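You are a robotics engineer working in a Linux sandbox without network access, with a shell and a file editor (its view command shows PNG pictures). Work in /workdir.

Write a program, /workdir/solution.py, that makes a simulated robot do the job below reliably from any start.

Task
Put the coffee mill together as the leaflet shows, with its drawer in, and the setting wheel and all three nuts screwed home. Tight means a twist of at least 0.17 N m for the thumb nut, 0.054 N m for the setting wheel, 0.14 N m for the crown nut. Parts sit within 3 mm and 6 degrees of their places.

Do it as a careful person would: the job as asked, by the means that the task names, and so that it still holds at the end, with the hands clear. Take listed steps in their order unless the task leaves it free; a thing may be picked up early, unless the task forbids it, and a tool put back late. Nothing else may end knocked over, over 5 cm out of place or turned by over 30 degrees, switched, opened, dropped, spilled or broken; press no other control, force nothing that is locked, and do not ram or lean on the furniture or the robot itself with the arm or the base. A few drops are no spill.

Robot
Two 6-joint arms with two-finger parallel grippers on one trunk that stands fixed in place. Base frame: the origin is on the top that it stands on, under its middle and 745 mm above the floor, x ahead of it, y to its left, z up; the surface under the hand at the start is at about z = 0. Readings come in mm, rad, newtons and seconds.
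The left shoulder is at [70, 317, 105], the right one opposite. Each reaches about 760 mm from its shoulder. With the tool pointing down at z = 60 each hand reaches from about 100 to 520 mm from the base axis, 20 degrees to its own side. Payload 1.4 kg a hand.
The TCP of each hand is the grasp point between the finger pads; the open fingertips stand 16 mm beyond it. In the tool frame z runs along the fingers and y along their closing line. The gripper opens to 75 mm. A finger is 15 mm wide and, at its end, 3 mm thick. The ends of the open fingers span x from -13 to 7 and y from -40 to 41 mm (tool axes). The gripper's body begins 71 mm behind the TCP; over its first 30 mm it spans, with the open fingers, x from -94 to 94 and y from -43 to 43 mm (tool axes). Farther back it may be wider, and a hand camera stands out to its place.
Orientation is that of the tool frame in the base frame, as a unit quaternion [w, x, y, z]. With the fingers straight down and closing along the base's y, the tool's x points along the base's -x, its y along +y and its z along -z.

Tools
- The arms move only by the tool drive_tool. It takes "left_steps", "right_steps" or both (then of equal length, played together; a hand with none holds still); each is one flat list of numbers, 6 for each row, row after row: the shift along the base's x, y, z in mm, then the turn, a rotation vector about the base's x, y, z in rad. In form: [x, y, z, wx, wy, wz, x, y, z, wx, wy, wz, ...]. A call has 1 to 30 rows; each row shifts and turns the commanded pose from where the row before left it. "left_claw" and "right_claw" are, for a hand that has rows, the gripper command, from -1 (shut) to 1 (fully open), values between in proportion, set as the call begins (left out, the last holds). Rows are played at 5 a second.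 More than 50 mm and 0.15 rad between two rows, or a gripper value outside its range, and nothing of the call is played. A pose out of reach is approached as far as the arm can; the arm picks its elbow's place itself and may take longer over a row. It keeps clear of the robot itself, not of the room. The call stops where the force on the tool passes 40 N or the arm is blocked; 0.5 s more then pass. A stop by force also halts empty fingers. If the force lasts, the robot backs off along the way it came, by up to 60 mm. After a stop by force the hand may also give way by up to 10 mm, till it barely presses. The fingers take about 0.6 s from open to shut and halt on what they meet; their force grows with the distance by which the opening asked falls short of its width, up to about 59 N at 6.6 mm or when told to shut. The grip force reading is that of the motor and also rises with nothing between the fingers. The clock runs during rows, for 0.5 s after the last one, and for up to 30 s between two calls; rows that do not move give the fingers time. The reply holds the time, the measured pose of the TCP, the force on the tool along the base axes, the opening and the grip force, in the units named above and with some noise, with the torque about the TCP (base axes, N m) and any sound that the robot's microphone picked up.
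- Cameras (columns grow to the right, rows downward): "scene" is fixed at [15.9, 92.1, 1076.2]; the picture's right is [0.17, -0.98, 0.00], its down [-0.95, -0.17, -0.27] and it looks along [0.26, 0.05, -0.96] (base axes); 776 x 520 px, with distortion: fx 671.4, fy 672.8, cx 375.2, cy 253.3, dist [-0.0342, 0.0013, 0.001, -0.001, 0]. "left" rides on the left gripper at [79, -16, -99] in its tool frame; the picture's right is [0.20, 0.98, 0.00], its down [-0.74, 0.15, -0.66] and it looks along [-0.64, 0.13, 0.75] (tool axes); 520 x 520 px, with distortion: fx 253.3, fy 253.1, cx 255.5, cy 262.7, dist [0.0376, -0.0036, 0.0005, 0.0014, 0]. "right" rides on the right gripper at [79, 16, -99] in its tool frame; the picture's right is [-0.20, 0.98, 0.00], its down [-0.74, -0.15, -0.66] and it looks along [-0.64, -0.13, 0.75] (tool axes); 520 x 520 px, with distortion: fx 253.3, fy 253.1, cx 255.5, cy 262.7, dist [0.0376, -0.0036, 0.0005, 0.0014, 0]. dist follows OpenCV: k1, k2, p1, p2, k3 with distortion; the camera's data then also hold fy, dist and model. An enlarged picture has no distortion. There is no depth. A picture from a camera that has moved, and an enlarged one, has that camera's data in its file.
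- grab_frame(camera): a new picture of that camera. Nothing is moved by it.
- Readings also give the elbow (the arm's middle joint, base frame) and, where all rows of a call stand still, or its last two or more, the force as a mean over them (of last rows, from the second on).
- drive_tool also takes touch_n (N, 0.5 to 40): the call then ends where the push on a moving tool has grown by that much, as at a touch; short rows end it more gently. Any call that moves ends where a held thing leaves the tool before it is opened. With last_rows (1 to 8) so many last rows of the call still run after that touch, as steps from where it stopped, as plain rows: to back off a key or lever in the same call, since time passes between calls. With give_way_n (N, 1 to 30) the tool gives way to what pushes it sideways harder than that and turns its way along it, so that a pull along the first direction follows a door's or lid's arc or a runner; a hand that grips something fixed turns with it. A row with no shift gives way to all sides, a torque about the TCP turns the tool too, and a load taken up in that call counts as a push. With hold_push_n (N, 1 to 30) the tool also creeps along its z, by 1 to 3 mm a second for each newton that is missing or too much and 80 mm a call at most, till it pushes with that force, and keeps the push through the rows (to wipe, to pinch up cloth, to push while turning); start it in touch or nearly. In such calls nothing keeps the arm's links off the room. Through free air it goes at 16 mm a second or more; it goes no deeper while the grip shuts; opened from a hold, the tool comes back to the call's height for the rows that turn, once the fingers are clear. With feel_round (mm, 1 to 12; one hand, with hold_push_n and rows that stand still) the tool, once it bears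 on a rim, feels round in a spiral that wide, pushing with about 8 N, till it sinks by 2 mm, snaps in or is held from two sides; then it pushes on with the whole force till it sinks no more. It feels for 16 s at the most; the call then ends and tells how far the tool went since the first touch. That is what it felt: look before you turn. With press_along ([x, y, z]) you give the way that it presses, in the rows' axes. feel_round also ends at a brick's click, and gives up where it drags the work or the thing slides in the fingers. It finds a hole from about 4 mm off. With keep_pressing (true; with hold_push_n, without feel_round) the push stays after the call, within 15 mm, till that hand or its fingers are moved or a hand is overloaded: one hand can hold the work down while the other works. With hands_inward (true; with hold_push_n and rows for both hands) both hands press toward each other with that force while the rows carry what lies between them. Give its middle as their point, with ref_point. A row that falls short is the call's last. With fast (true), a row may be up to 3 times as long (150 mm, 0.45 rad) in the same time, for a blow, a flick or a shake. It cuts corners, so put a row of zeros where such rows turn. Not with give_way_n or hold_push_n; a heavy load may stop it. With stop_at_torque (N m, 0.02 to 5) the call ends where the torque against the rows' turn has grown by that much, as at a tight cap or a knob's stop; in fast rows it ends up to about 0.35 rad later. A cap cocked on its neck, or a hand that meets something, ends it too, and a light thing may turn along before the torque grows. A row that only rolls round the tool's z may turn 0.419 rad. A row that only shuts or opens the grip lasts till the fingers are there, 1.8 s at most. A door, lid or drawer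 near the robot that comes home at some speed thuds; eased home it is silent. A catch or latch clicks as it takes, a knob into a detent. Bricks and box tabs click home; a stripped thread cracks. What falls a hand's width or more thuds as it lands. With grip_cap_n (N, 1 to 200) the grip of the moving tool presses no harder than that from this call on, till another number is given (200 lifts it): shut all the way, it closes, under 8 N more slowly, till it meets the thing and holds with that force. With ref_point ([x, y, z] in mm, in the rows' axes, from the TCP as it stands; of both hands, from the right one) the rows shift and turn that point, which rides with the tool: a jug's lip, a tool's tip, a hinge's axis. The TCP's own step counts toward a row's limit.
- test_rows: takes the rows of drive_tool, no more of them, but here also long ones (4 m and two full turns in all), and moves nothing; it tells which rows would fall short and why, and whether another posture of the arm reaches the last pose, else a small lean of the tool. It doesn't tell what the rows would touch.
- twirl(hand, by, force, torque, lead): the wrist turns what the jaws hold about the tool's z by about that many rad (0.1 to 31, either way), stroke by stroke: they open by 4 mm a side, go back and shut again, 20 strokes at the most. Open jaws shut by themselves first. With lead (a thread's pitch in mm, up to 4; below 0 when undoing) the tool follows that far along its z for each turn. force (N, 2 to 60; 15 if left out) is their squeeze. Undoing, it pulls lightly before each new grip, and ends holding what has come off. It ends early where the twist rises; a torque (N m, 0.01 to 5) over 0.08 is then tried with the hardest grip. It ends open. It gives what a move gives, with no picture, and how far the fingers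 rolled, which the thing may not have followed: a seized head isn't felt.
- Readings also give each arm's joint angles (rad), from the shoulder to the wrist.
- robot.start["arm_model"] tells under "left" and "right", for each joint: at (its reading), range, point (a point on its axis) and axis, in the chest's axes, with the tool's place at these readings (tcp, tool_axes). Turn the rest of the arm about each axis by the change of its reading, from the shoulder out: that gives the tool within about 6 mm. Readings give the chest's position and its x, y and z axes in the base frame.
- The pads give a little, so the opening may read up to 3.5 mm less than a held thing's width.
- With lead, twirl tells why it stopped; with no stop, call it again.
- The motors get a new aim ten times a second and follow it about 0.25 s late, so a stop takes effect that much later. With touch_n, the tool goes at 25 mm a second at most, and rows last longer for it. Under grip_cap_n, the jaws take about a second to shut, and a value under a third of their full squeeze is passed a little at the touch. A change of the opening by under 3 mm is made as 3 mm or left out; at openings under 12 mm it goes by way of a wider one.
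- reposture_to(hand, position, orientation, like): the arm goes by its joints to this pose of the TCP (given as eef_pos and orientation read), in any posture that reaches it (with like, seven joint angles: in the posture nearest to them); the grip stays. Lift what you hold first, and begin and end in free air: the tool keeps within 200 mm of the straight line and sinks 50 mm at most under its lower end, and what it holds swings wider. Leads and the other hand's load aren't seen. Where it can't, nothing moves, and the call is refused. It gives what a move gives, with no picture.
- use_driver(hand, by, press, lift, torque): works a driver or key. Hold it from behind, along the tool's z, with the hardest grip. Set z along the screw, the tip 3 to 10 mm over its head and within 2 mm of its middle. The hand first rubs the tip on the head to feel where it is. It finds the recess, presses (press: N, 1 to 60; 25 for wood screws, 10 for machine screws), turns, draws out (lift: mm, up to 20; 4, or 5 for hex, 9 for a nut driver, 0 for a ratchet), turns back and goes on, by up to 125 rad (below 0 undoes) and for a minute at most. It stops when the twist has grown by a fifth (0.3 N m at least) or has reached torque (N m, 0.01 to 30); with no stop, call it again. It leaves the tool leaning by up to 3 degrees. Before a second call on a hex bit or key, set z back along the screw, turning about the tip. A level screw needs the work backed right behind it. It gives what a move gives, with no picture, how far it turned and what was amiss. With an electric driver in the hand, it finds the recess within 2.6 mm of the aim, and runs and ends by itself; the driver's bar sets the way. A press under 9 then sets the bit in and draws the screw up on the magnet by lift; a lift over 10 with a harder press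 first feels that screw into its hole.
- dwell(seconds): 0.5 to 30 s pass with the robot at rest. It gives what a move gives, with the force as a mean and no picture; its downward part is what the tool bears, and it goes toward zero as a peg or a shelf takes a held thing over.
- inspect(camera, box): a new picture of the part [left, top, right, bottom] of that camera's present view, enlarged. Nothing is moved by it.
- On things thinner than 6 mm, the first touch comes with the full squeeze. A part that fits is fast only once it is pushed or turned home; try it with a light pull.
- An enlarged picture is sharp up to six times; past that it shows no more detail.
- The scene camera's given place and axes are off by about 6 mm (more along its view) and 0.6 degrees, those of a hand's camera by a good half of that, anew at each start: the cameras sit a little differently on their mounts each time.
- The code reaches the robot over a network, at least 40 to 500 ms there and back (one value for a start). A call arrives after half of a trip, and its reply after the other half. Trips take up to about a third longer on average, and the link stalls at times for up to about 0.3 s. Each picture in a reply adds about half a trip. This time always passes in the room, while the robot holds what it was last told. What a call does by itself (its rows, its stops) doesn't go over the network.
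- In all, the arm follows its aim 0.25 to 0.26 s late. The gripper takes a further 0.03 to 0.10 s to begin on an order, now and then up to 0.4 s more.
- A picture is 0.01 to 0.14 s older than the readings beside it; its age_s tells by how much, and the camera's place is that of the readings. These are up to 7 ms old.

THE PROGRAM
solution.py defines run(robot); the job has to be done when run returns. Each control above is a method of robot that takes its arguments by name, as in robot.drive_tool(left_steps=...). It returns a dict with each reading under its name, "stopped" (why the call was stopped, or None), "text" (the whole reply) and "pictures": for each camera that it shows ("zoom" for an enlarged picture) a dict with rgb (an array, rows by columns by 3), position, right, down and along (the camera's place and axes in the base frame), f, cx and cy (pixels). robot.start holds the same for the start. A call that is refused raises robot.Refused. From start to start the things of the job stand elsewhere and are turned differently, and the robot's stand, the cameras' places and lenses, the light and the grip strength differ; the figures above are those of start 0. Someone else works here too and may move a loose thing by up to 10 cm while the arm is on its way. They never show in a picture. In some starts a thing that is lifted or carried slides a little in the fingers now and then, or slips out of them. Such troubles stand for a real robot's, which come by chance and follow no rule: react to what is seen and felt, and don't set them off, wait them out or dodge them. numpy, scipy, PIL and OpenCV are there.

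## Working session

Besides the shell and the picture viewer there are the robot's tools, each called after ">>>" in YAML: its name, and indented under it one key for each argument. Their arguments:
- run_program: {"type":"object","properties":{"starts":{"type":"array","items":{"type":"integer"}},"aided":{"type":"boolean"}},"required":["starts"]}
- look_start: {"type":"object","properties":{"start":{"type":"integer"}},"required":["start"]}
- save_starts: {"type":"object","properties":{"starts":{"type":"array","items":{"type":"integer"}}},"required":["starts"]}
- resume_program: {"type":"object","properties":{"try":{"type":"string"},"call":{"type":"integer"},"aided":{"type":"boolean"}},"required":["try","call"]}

Start 0 reads:
time: 0.0
left_eef_pos: [162.2, 541.0, 129.9]
left_orientation: [-0.002, -0.001, 1.0, 0.006]
left_force: [0.7, -0.9, -0.7]
left_wrist_torque: [-0.01, -0.02, -0.01]
left_grip_width: 74.9
left_grip_force: 0.0
left_joint angles: [-1.019, 0.03, 0.0, 1.777, 1.326, 1.58, -1.019]
left_elbow: [75.1, 324.0, 368.9]
right_eef_pos: [396.3, -296.4, 131.4]
right_orientation: [-0.009, 0.001, 1.0, 0.002]
right_force: [-0.6, 0.0, 0.2]
right_wrist_torque: [0.02, 0.02, 0.0]
right_grip_width: 74.9
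right_grip_force: 0.1
right_joint angles: [0.007, 0.447, 0.0, 1.255, 1.459, 1.567, 0.01]
right_elbow: [194.1, -298.9, 342.9]
chest position: [-0.0, -0.1, 105.0]
chest axes: [[1.0, 0.0, 0.0], [0.0, 1.0, 0.0], [0.0, 0.0, 1.0]]
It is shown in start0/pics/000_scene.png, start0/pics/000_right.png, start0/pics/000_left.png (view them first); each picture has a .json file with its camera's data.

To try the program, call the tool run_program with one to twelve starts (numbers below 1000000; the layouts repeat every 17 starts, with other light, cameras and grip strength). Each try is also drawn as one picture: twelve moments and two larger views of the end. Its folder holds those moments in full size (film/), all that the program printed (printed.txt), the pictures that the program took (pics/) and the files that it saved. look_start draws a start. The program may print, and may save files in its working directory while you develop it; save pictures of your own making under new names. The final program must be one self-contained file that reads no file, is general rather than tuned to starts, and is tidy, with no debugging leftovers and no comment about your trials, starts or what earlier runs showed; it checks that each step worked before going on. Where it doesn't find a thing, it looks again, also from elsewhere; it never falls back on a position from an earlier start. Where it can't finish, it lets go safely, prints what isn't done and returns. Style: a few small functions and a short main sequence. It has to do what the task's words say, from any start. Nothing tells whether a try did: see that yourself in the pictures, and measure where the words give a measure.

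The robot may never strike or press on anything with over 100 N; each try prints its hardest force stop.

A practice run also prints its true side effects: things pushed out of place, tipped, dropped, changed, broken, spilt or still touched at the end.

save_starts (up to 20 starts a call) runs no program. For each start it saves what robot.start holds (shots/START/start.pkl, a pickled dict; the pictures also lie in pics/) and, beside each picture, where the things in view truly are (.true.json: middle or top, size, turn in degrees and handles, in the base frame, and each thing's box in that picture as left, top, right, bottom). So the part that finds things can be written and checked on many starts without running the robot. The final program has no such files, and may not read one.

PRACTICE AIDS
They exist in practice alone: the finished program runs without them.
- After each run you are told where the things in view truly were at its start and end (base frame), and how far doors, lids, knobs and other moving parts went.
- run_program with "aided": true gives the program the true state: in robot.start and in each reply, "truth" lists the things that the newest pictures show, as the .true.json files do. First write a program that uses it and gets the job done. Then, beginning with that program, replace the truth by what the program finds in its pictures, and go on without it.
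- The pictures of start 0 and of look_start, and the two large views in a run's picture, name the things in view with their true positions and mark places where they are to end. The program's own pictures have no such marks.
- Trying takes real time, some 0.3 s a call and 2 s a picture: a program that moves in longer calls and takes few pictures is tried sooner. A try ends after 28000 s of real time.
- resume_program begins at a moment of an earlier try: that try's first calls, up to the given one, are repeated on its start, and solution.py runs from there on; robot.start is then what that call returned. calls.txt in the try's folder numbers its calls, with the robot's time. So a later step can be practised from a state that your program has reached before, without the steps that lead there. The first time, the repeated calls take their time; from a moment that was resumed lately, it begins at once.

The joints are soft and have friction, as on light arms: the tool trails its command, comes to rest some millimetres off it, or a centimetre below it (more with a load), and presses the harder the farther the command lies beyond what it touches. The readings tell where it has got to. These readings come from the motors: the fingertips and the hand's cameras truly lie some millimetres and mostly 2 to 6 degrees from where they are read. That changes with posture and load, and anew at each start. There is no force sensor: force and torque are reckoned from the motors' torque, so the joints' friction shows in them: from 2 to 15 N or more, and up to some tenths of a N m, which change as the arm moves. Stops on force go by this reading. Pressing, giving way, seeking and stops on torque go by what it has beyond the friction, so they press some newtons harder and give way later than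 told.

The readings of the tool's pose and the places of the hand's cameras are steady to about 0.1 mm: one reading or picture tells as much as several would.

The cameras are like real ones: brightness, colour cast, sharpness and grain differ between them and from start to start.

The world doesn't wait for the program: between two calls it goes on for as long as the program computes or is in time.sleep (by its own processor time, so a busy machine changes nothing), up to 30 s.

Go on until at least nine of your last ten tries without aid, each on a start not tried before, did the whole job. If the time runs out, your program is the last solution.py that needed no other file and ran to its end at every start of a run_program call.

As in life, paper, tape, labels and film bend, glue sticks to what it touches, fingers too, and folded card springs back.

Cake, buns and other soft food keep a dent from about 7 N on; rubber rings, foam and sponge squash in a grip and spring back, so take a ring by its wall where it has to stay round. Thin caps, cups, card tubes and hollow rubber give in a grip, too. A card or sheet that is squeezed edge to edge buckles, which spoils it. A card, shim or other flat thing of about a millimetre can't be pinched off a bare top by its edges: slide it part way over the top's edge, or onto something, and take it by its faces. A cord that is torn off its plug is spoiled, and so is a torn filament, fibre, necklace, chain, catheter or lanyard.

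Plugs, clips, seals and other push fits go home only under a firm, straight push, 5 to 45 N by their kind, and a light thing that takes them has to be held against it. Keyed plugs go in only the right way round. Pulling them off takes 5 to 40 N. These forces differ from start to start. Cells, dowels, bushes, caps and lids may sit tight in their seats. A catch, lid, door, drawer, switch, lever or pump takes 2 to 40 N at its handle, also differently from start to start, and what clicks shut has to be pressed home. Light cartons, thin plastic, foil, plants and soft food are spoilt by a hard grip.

```bash
cd /workdir; ls -laR . | head -50; cat start0/pics/*.json; nproc; free -g; python3 -c "import sys, numpy, scipy, cv2, PIL; print(sys.version, numpy.__version__, scipy.__version__, cv2.__version__, PIL.__version__)"; pip list 2>/dev/null
```

```text
.:
total 16
drwxr-xr-x  4 agent agent 4096 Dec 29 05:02 .
drwxr-xr-x 22 root  root  4096 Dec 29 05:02 ..
drwxr-xr-x  2 agent agent 4096 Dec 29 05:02 pics
drwxr-xr-x  3 agent agent 4096 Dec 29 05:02 start0

./pics:
total 8
drwxr-xr-x 2 agent agent 4096 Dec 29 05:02 .
drwxr-xr-x 4 agent agent 4096 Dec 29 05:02 ..

./start0:
total 12
drwxr-xr-x 3 agent agent 4096 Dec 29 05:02 .
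drwxr-xr-x 4 agent agent 4096 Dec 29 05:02 ..
drwxr-xr-x 2 agent agent 4096 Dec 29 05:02 pics

./start0/pics:
total 1308
drwxr-xr-x 2 agent agent   4096 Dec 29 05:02 .
drwxr-xr-x 3 agent agent   4096 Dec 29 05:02 ..
-rw-r--r-- 1 agent agent    270 Jan  1  1970 000_left.json
-rw-r--r-- 1 agent agent 331531 Jan  1  1970 000_left.png
-rw-r--r-- 1 agent agent    275 Jan  1  1970 000_right.json
-rw-r--r-- 1 agent agent 383710 Jan  1  1970 000_right.png
-rw-r--r-- 1 agent agent    271 Jan  1  1970 000_scene.json
-rw-r--r-- 1 agent agent 600185 Jan  1  1970 000_scene.png
{"position": [82.4, 522.8, 228.9], "right": [-0.2034, 0.979, 0.0133], "down": [0.7404, 0.1449, 0.6565], "along": [0.6407, 0.1434, -0.7543], "f": 253.3, "cx": 255.5, "cy": 262.7, "fy": 253.1, "dist": [0.0376, -0.0036, 0.0005, 0.0014, 0], "model": "radial", "age_s": 0.09}{"position": [319.2, -280.4, 232.5], "right": [0.2055, 0.9787, 0.0009], "down": [0.7496, -0.1579, 0.6427], "along": [0.6292, -0.1313, -0.7661], "f": 253.3, "cx": 255.5, "cy": 262.7, "fy": 253.1, "dist": [0.0376, -0.0036, 0.0005, 0.0014, 0], "model": "radial", "age_s": 0.063}{"position": [15.9, 92.1, 1076.2], "right": [0.1745, -0.9847, 0.0], "down": [-0.9489, -0.1682, -0.2669], "along": [0.2628, 0.0466, -0.9637], "f": 671.4, "cx": 375.2, "cy": 253.3, "fy": 672.8, "dist": [-0.0342, 0.0013, 0.001, -0.001, 0], "model": "radial", "age_s": 0.064}2
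               total        used        free      shared  buff/cache   available
Mem:               3           0           3           0           0           3
Swap:              0           0           0
3.13.15 (main, Aug  5 2026, 12:25:43) [GCC 15.3.0] 2.3.5 1.16.1 4.12.0 12.3.0
```

View /workdir/start0/pics/000_scene.png

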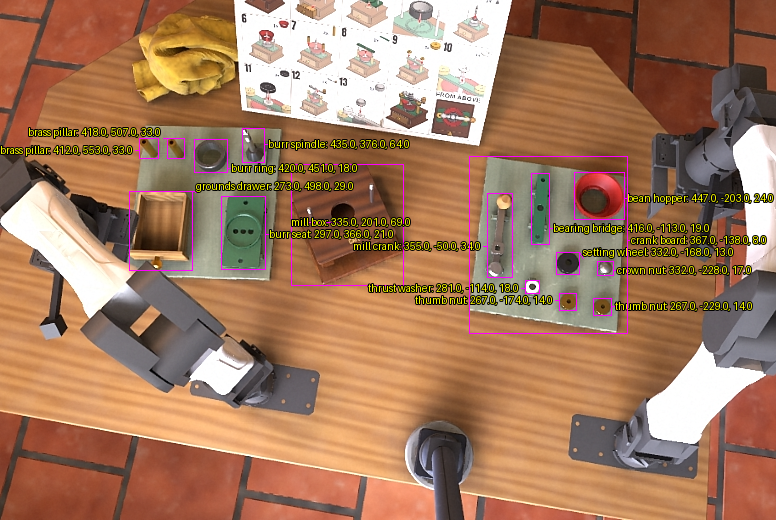

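View /workdir/start0/pics/000_right.png

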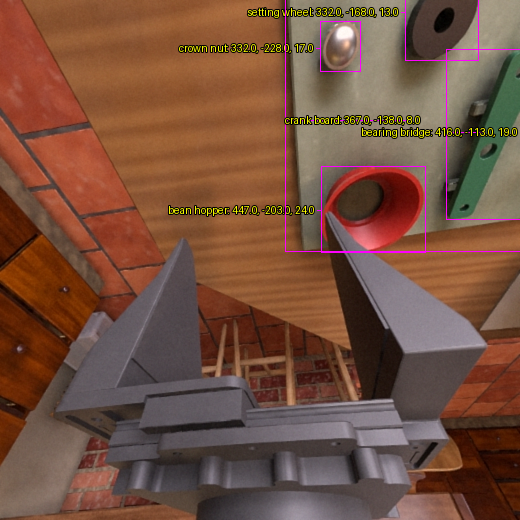

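View /workdir/start0/pics/000_left.png

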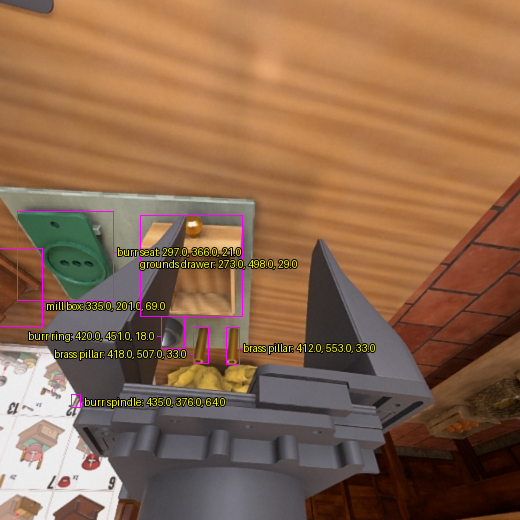

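>>> save_starts:
  starts: [0,1,2,3,4,5,6,7,8,9,10,11,12,13,14,15,16]

```text
shots/0: start.pkl, pics/000_scene.true.json, pics/000_right.true.json, pics/000_left.true.json
shots/1: start.pkl, pics/000_scene.true.json, pics/000_right.true.json, pics/000_left.true.json
shots/2: start.pkl, pics/000_scene.true.json, pics/000_right.true.json, pics/000_left.true.json
shots/3: start.pkl, pics/000_scene.true.json, pics/000_right.true.json, pics/000_left.true.json
shots/4: start.pkl, pics/000_scene.true.json, pics/000_right.true.json, pics/000_left.true.json
shots/5: start.pkl, pics/000_scene.true.json, pics/000_right.true.json, pics/000_left.true.json
shots/6: start.pkl, pics/000_scene.true.json, pics/000_right.true.json, pics/000_left.true.json
shots/7: start.pkl, pics/000_scene.true.json, pics/000_right.true.json, pics/000_left.true.json
shots/8: start.pkl, pics/000_scene.true.json, pics/000_right.true.json, pics/000_left.true.json
shots/9: start.pkl, pics/000_scene.true.json, pics/000_right.true.json, pics/000_left.true.json
shots/10: start.pkl, pics/000_scene.true.json, pics/000_right.true.json, pics/000_left.true.json
shots/11: start.pkl, pics/000_scene.true.json, pics/000_right.true.json, pics/000_left.true.json
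shots/12: start.pkl, pics/000_scene.true.json, pics/000_right.true.json, pics/000_left.true.json
shots/13: start.pkl, pics/000_scene.true.json, pics/000_right.true.json, pics/000_left.true.json
shots/14: start.pkl, pics/000_scene.true.json, pics/000_right.true.json, pics/000_left.true.json
shots/15: start.pkl, pics/000_scene.true.json, pics/000_right.true.json, pics/000_left.true.json
shots/16: start.pkl, pics/000_scene.true.json, pics/000_right.true.json, pics/000_left.true.json
```

```bash
cd /workdir; ls -la shots/0 shots/0/pics; cat shots/0/pics/000_scene.true.json; python3 -c "
import pickle
s=pickle.load(open('shots/0/start.pkl','rb'))
for k,v in s.items():
    if k=='pictures':
        for c,p in v.items(): print(c,{kk:(vv if kk!='rgb' else vv.shape) for kk,vv in p.items()})
    else: print(k,v)
"
```

```text
shots/0:
total 2784
drwxr-xr-x  3 agent agent    4096 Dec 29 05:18 .
drwxr-xr-x 19 agent agent    4096 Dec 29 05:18 ..
drwxr-xr-x  2 agent agent    4096 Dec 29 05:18 pics
-rw-r--r--  1 agent agent 2837958 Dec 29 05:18 start.pkl

shots/0/pics:
total 1364
drwxr-xr-x 2 agent agent   4096 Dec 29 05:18 .
drwxr-xr-x 3 agent agent   4096 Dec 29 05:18 ..
-rw-r--r-- 1 agent agent    270 Jan  1  1970 000_left.json
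-rw-r--r-- 1 agent agent 341101 Jan  1  1970 000_left.png
-rw-r--r-- 1 agent agent   2431 Jan  1  1970 000_left.true.json
-rw-r--r-- 1 agent agent    275 Jan  1  1970 000_right.json
-rw-r--r-- 1 agent agent 402430 Jan  1  1970 000_right.png
-rw-r--r-- 1 agent agent   2372 Jan  1  1970 000_right.true.json
-rw-r--r-- 1 agent agent    271 Jan  1  1970 000_scene.json
-rw-r--r-- 1 agent agent 610463 Jan  1  1970 000_scene.png
-rw-r--r-- 1 agent agent   2697 Jan  1  1970 000_scene.true.json
{"time_s": 0.0, "things": [{"name": "mill box", "centre": [335.0, 201.0, 69.0], "size": [144.0, 153.0, 138.0], "yaw": -58.0, "tilt": 0, "foot_top_z": [0.0, 138.0], "box": [291, 164, 403, 285]}, {"name": "grounds drawer", "centre": [273.0, 498.0, 29.0], "size": [92.0, 127.0, 41.0], "yaw": -83.0, "tilt": 0, "foot_top_z": [8.0, 49.0], "box": [129, 191, 192, 270]}, {"name": "burr seat", "centre": [297.0, 366.0, 21.0], "size": [122.0, 62.0, 9.0], "yaw": 7.0, "tilt": 0, "foot_top_z": [16.0, 25.0], "box": [221, 196, 265, 269]}, {"name": "burr ring", "centre": [420.0, 451.0, 18.0], "size": [52.0, 52.0, 20.0], "yaw": -83.0, "tilt": 0, "foot_top_z": [8.0, 28.0], "box": [194, 139, 227, 172]}, {"name": "burr spindle", "centre": [435.0, 376.0, 64.0], "size": [30.0, 30.0, 103.0], "yaw": -83.0, "tilt": 0, "foot_top_z": [12.0, 115.0], "box": [242, 128, 264, 162]}, {"name": "bean hopper", "centre": [447.0, -203.0, 24.0], "size": [83.0, 83.0, 32.0], "yaw": -90.0, "tilt": 0, "foot_top_z": [8.0, 40.0], "box": [574, 172, 624, 219]}, {"name": "brass pillar", "centre": [412.0, 553.0, 33.0], "size": [14.0, 14.0, 50.0], "yaw": -83.0, "tilt": 0, "foot_top_z": [8.0, 59.0], "box": [139, 138, 158, 158]}, {"name": "brass pillar", "centre": [418.0, 507.0, 33.0], "size": [14.0, 14.0, 50.0], "yaw": -83.0, "tilt": 0, "foot_top_z":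 [8.0, 59.0], "box": [167, 138, 184, 158]}, {"name": "bearing bridge", "centre": [416.0, -113.0, 19.0], "size": [122.0, 20.0, 6.0], "yaw": 0.0, "tilt": 0, "foot_top_z": [16.0, 22.0], "box": [531, 173, 549, 244]}, {"name": "thrust washer", "centre": [281.0, -114.0, 18.0], "size": [22.0, 22.0, 4.0], "yaw": -90.0, "tilt": 0, "foot_top_z": [16.0, 20.0], "box": [525, 280, 539, 293]}, {"name": "mill crank", "centre": [355.0, -50.0, 34.0], "size": [136.0, 24.0, 36.0], "yaw": 0.0, "tilt": 0, "foot_top_z": [16.0, 52.0], "box": [487, 193, 512, 277]}, {"name": "thumb nut", "centre": [267.0, -174.0, 14.0], "size": [25.0, 25.0, 12.0], "yaw": -90.0, "tilt": 0, "foot_top_z": [8.0, 20.0], "box": [559, 293, 576, 310]}, {"name": "thumb nut", "centre": [267.0, -229.0, 14.0], "size": [25.0, 25.0, 12.0], "yaw": -90.0, "tilt": 0, "foot_top_z": [8.0, 20.0], "box": [593, 298, 611, 315]}, {"name": "setting wheel", "centre": [332.0, -168.0, 13.0], "size": [34.0, 34.0, 10.0], "yaw": -90.0, "tilt": 0, "foot_top_z": [8.0, 18.0], "box": [556, 252, 579, 274]}, {"name": "crown nut", "centre": [332.0, -228.0, 17.0], "size": [22.0, 22.0, 17.0], "yaw": -90.0, "tilt": 0, "foot_top_z": [8.0, 25.0], "box": [597, 261, 613, 275]}, {"name": "crank board", "centre": [367.0, -138.0, 8.0], "size": [240.0, 270.0, 16.0], "yaw": -90.0, "tilt": 0, "foot_top_z": [0.0, 16.0], "box": [469, 156, 627, 333]}]}stopped None
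text time: 0.0
left_eef_pos: [162.2, 541.0, 129.9]
left_orientation: [-0.002, -0.001, 1.0, 0.006]
left_force: [0.7, -0.9, -0.7]
left_wrist_torque: [-0.01, -0.02, -0.01]
left_grip_width: 74.9
left_grip_force: 0.0
left_joint angles: [-1.019, 0.03, 0.0, 1.777, 1.326, 1.58, -1.019]
left_elbow: [75.1, 324.0, 368.9]
right_eef_pos: [396.3, -296.4, 131.4]
right_orientation: [-0.009, 0.001, 1.0, 0.002]
right_force: [-0.6, 0.0, 0.2]
right_wrist_torque: [0.02, 0.02, 0.0]
right_grip_width: 74.9
right_grip_force: 0.1
right_joint angles: [0.007, 0.447, 0.0, 1.255, 1.459, 1.567, 0.01]
right_elbow: [194.1, -298.9, 342.9]
chest position: [-0.0, -0.1, 105.0]
chest axes: [[1.0, 0.0, 0.0], [0.0, 1.0, 0.0], [0.0, 0.0, 1.0]]
time 0.0
left_eef_pos [162.2, 541.0, 129.9]
left_orientation [-0.002, -0.001, 1.0, 0.006]
left_force [0.7, -0.9, -0.7]
left_wrist_torque [-0.01, -0.02, -0.01]
left_grip_width 74.9
left_grip_force 0.0
left_joint angles [-1.019, 0.03, 0.0, 1.777, 1.326, 1.58, -1.019]
left_elbow [75.1, 324.0, 368.9]
right_eef_pos [396.3, -296.4, 131.4]
right_orientation [-0.009, 0.001, 1.0, 0.002]
right_force [-0.6, 0.0, 0.2]
right_wrist_torque [0.02, 0.02, 0.0]
right_grip_width 74.9
right_grip_force 0.1
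right_joint angles [0.007, 0.447, 0.0, 1.255, 1.459, 1.567, 0.01]
right_elbow [194.1, -298.9, 342.9]
chest position [-0.0, -0.1, 105.0]
chest axes [[1.0, 0.0, 0.0], [0.0, 1.0, 0.0], [0.0, 0.0, 1.0]]
scene {'position': array([  15.9,   92.1, 1076.2]), 'right': array([ 0.1745, -0.9847,  0.    ]), 'down': array([-0.9489, -0.1682, -0.2669]), 'along': array([ 0.2628,  0.0466, -0.9637]), 'f': 671.4, 'cx': 375.2, 'cy': 253.3, 'fy': 672.8, 'dist': array([-0.0342,  0.0013,  0.001 , -0.001 ,  0.    ]), 'model': 'radial', 'age_s': 0.064, 'rgb': (520, 776, 3)}
right {'position': array([ 319.2, -280.4,  232.5]), 'right': array([2.055e-01, 9.787e-01, 9.000e-04]), 'down': array([ 0.7496, -0.1579,  0.6427]), 'along': array([ 0.6292, -0.1313, -0.7661]), 'f': 253.3, 'cx': 255.5, 'cy': 262.7, 'fy': 253.1, 'dist': array([ 0.0376, -0.0036,  0.0005,  0.0014,  0.    ]), 'model': 'radial', 'age_s': 0.063, 'rgb': (520, 520, 3)}
left {'position': array([ 82.4, 522.8, 228.9]), 'right': array([-0.2034,  0.979 ,  0.0133]), 'down': array([0.7404, 0.1449, 0.6565]), 'along': array([ 0.6407,  0.1434, -0.7543]), 'f': 253.3, 'cx': 255.5, 'cy': 262.7, 'fy': 253.1, 'dist': array([ 0.0376, -0.0036,  0.0005,  0.0014,  0.    ]), 'model': 'radial', 'age_s': 0.09, 'rgb': (520, 520, 3)}
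arm_model {'left': {'at': [-1.01997, 0.02915, 0.0, 1.77762, 1.32662, 1.57987, -1.01875], 'range': [[-2.58309, 3.01942], [-1.53589, 2.05949], [0.0, 0.0], [0.03491, 3.05433], [-1.53589, 1.53589], [0.03491, 3.10669], [-2.05949, 2.05949]], 'point': [[60.0, 300.0, -40.9], [70.5, 317.0, 0.0], [70.5, 317.0, 0.0], [74.5, 323.6, 263.9], [206.5, 538.5, 265.0], [227.5, 572.7, 191.3], [206.7, 539.4, 155.7]], 'axis': [[0.0, 0.0, -1.0], [-0.8521, 0.5234, 0.0], [0.0, 0.0, 0.0], [-0.8521, 0.5234, 0.0], [-0.8521, 0.5234, 0.0], [0.5234, 0.852, 0.0083], [0.0034, -0.0118, 0.9999]], 'slides': [False, False, False, False, False, False, False], 'tcp': [162.3, 540.9, 24.9], 'tool_axes': [[-1.0, -0.0013, 0.0034], [-0.0013, 0.9999, 0.0118], [-0.0034, 0.0118, -0.9999]]}, 'right': {'at': [0.00768, 0.44698, 0.0, 1.25419, 1.45857, 1.56713, 0.0096], 'range': [[-2.58309, 3.01942], [-1.53589, 2.05949], [0.0, 0.0], [0.03491, 3.05433], [-1.53589, 1.53589], [0.03491, 3.10669], [-2.05949, 2.05949]], 'point': [[60.0, -300.0, -40.9], [80.0, -299.8, 0.0], [80.0, -299.8, 0.0], [194.1, -298.9, 238.1], [444.8, -297.0, 265.7], [483.0, -296.7, 191.0], [442.8, -296.9, 156.5]], 'axis': [[0.0, 0.0, 1.0], [-0.0077, 1.0, 0.0], [0.0, 0.0, 0.0], [-0.0077, 1.0, 0.0], [-0.0077, 1.0, 0.0], [-0.9998, -0.0077, 0.0182], [-0.0182, 0.0035, -0.9998]], 'slides': [False, False, False, False, False, False, False], 'tcp': [396.5, -296.4, 26.3], 'tool_axes': [[-0.9998, 0.002, 0.0182], [0.0021, 1.0, 0.0035], [-0.0182, 0.0035, -0.9998]]}}
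```

```bash
cd /workdir; mkdir -p v; python3 -c "
import cv2, numpy as np
ims=[cv2.imread(f'shots/{i}/pics/000_scene.png') for i in range(17)]
for k in range(0,17,6):
    g=ims[k:k+6]
    while len(g)<6: g.append(np.zeros_like(ims[0]))
    cv2.imwrite(f'v/m{k}.png', np.vstack([np.hstack(g[0:2]),np.hstack(g[2:4]),np.hstack(g[4:6])]))
"
```

```text
(no output)
```

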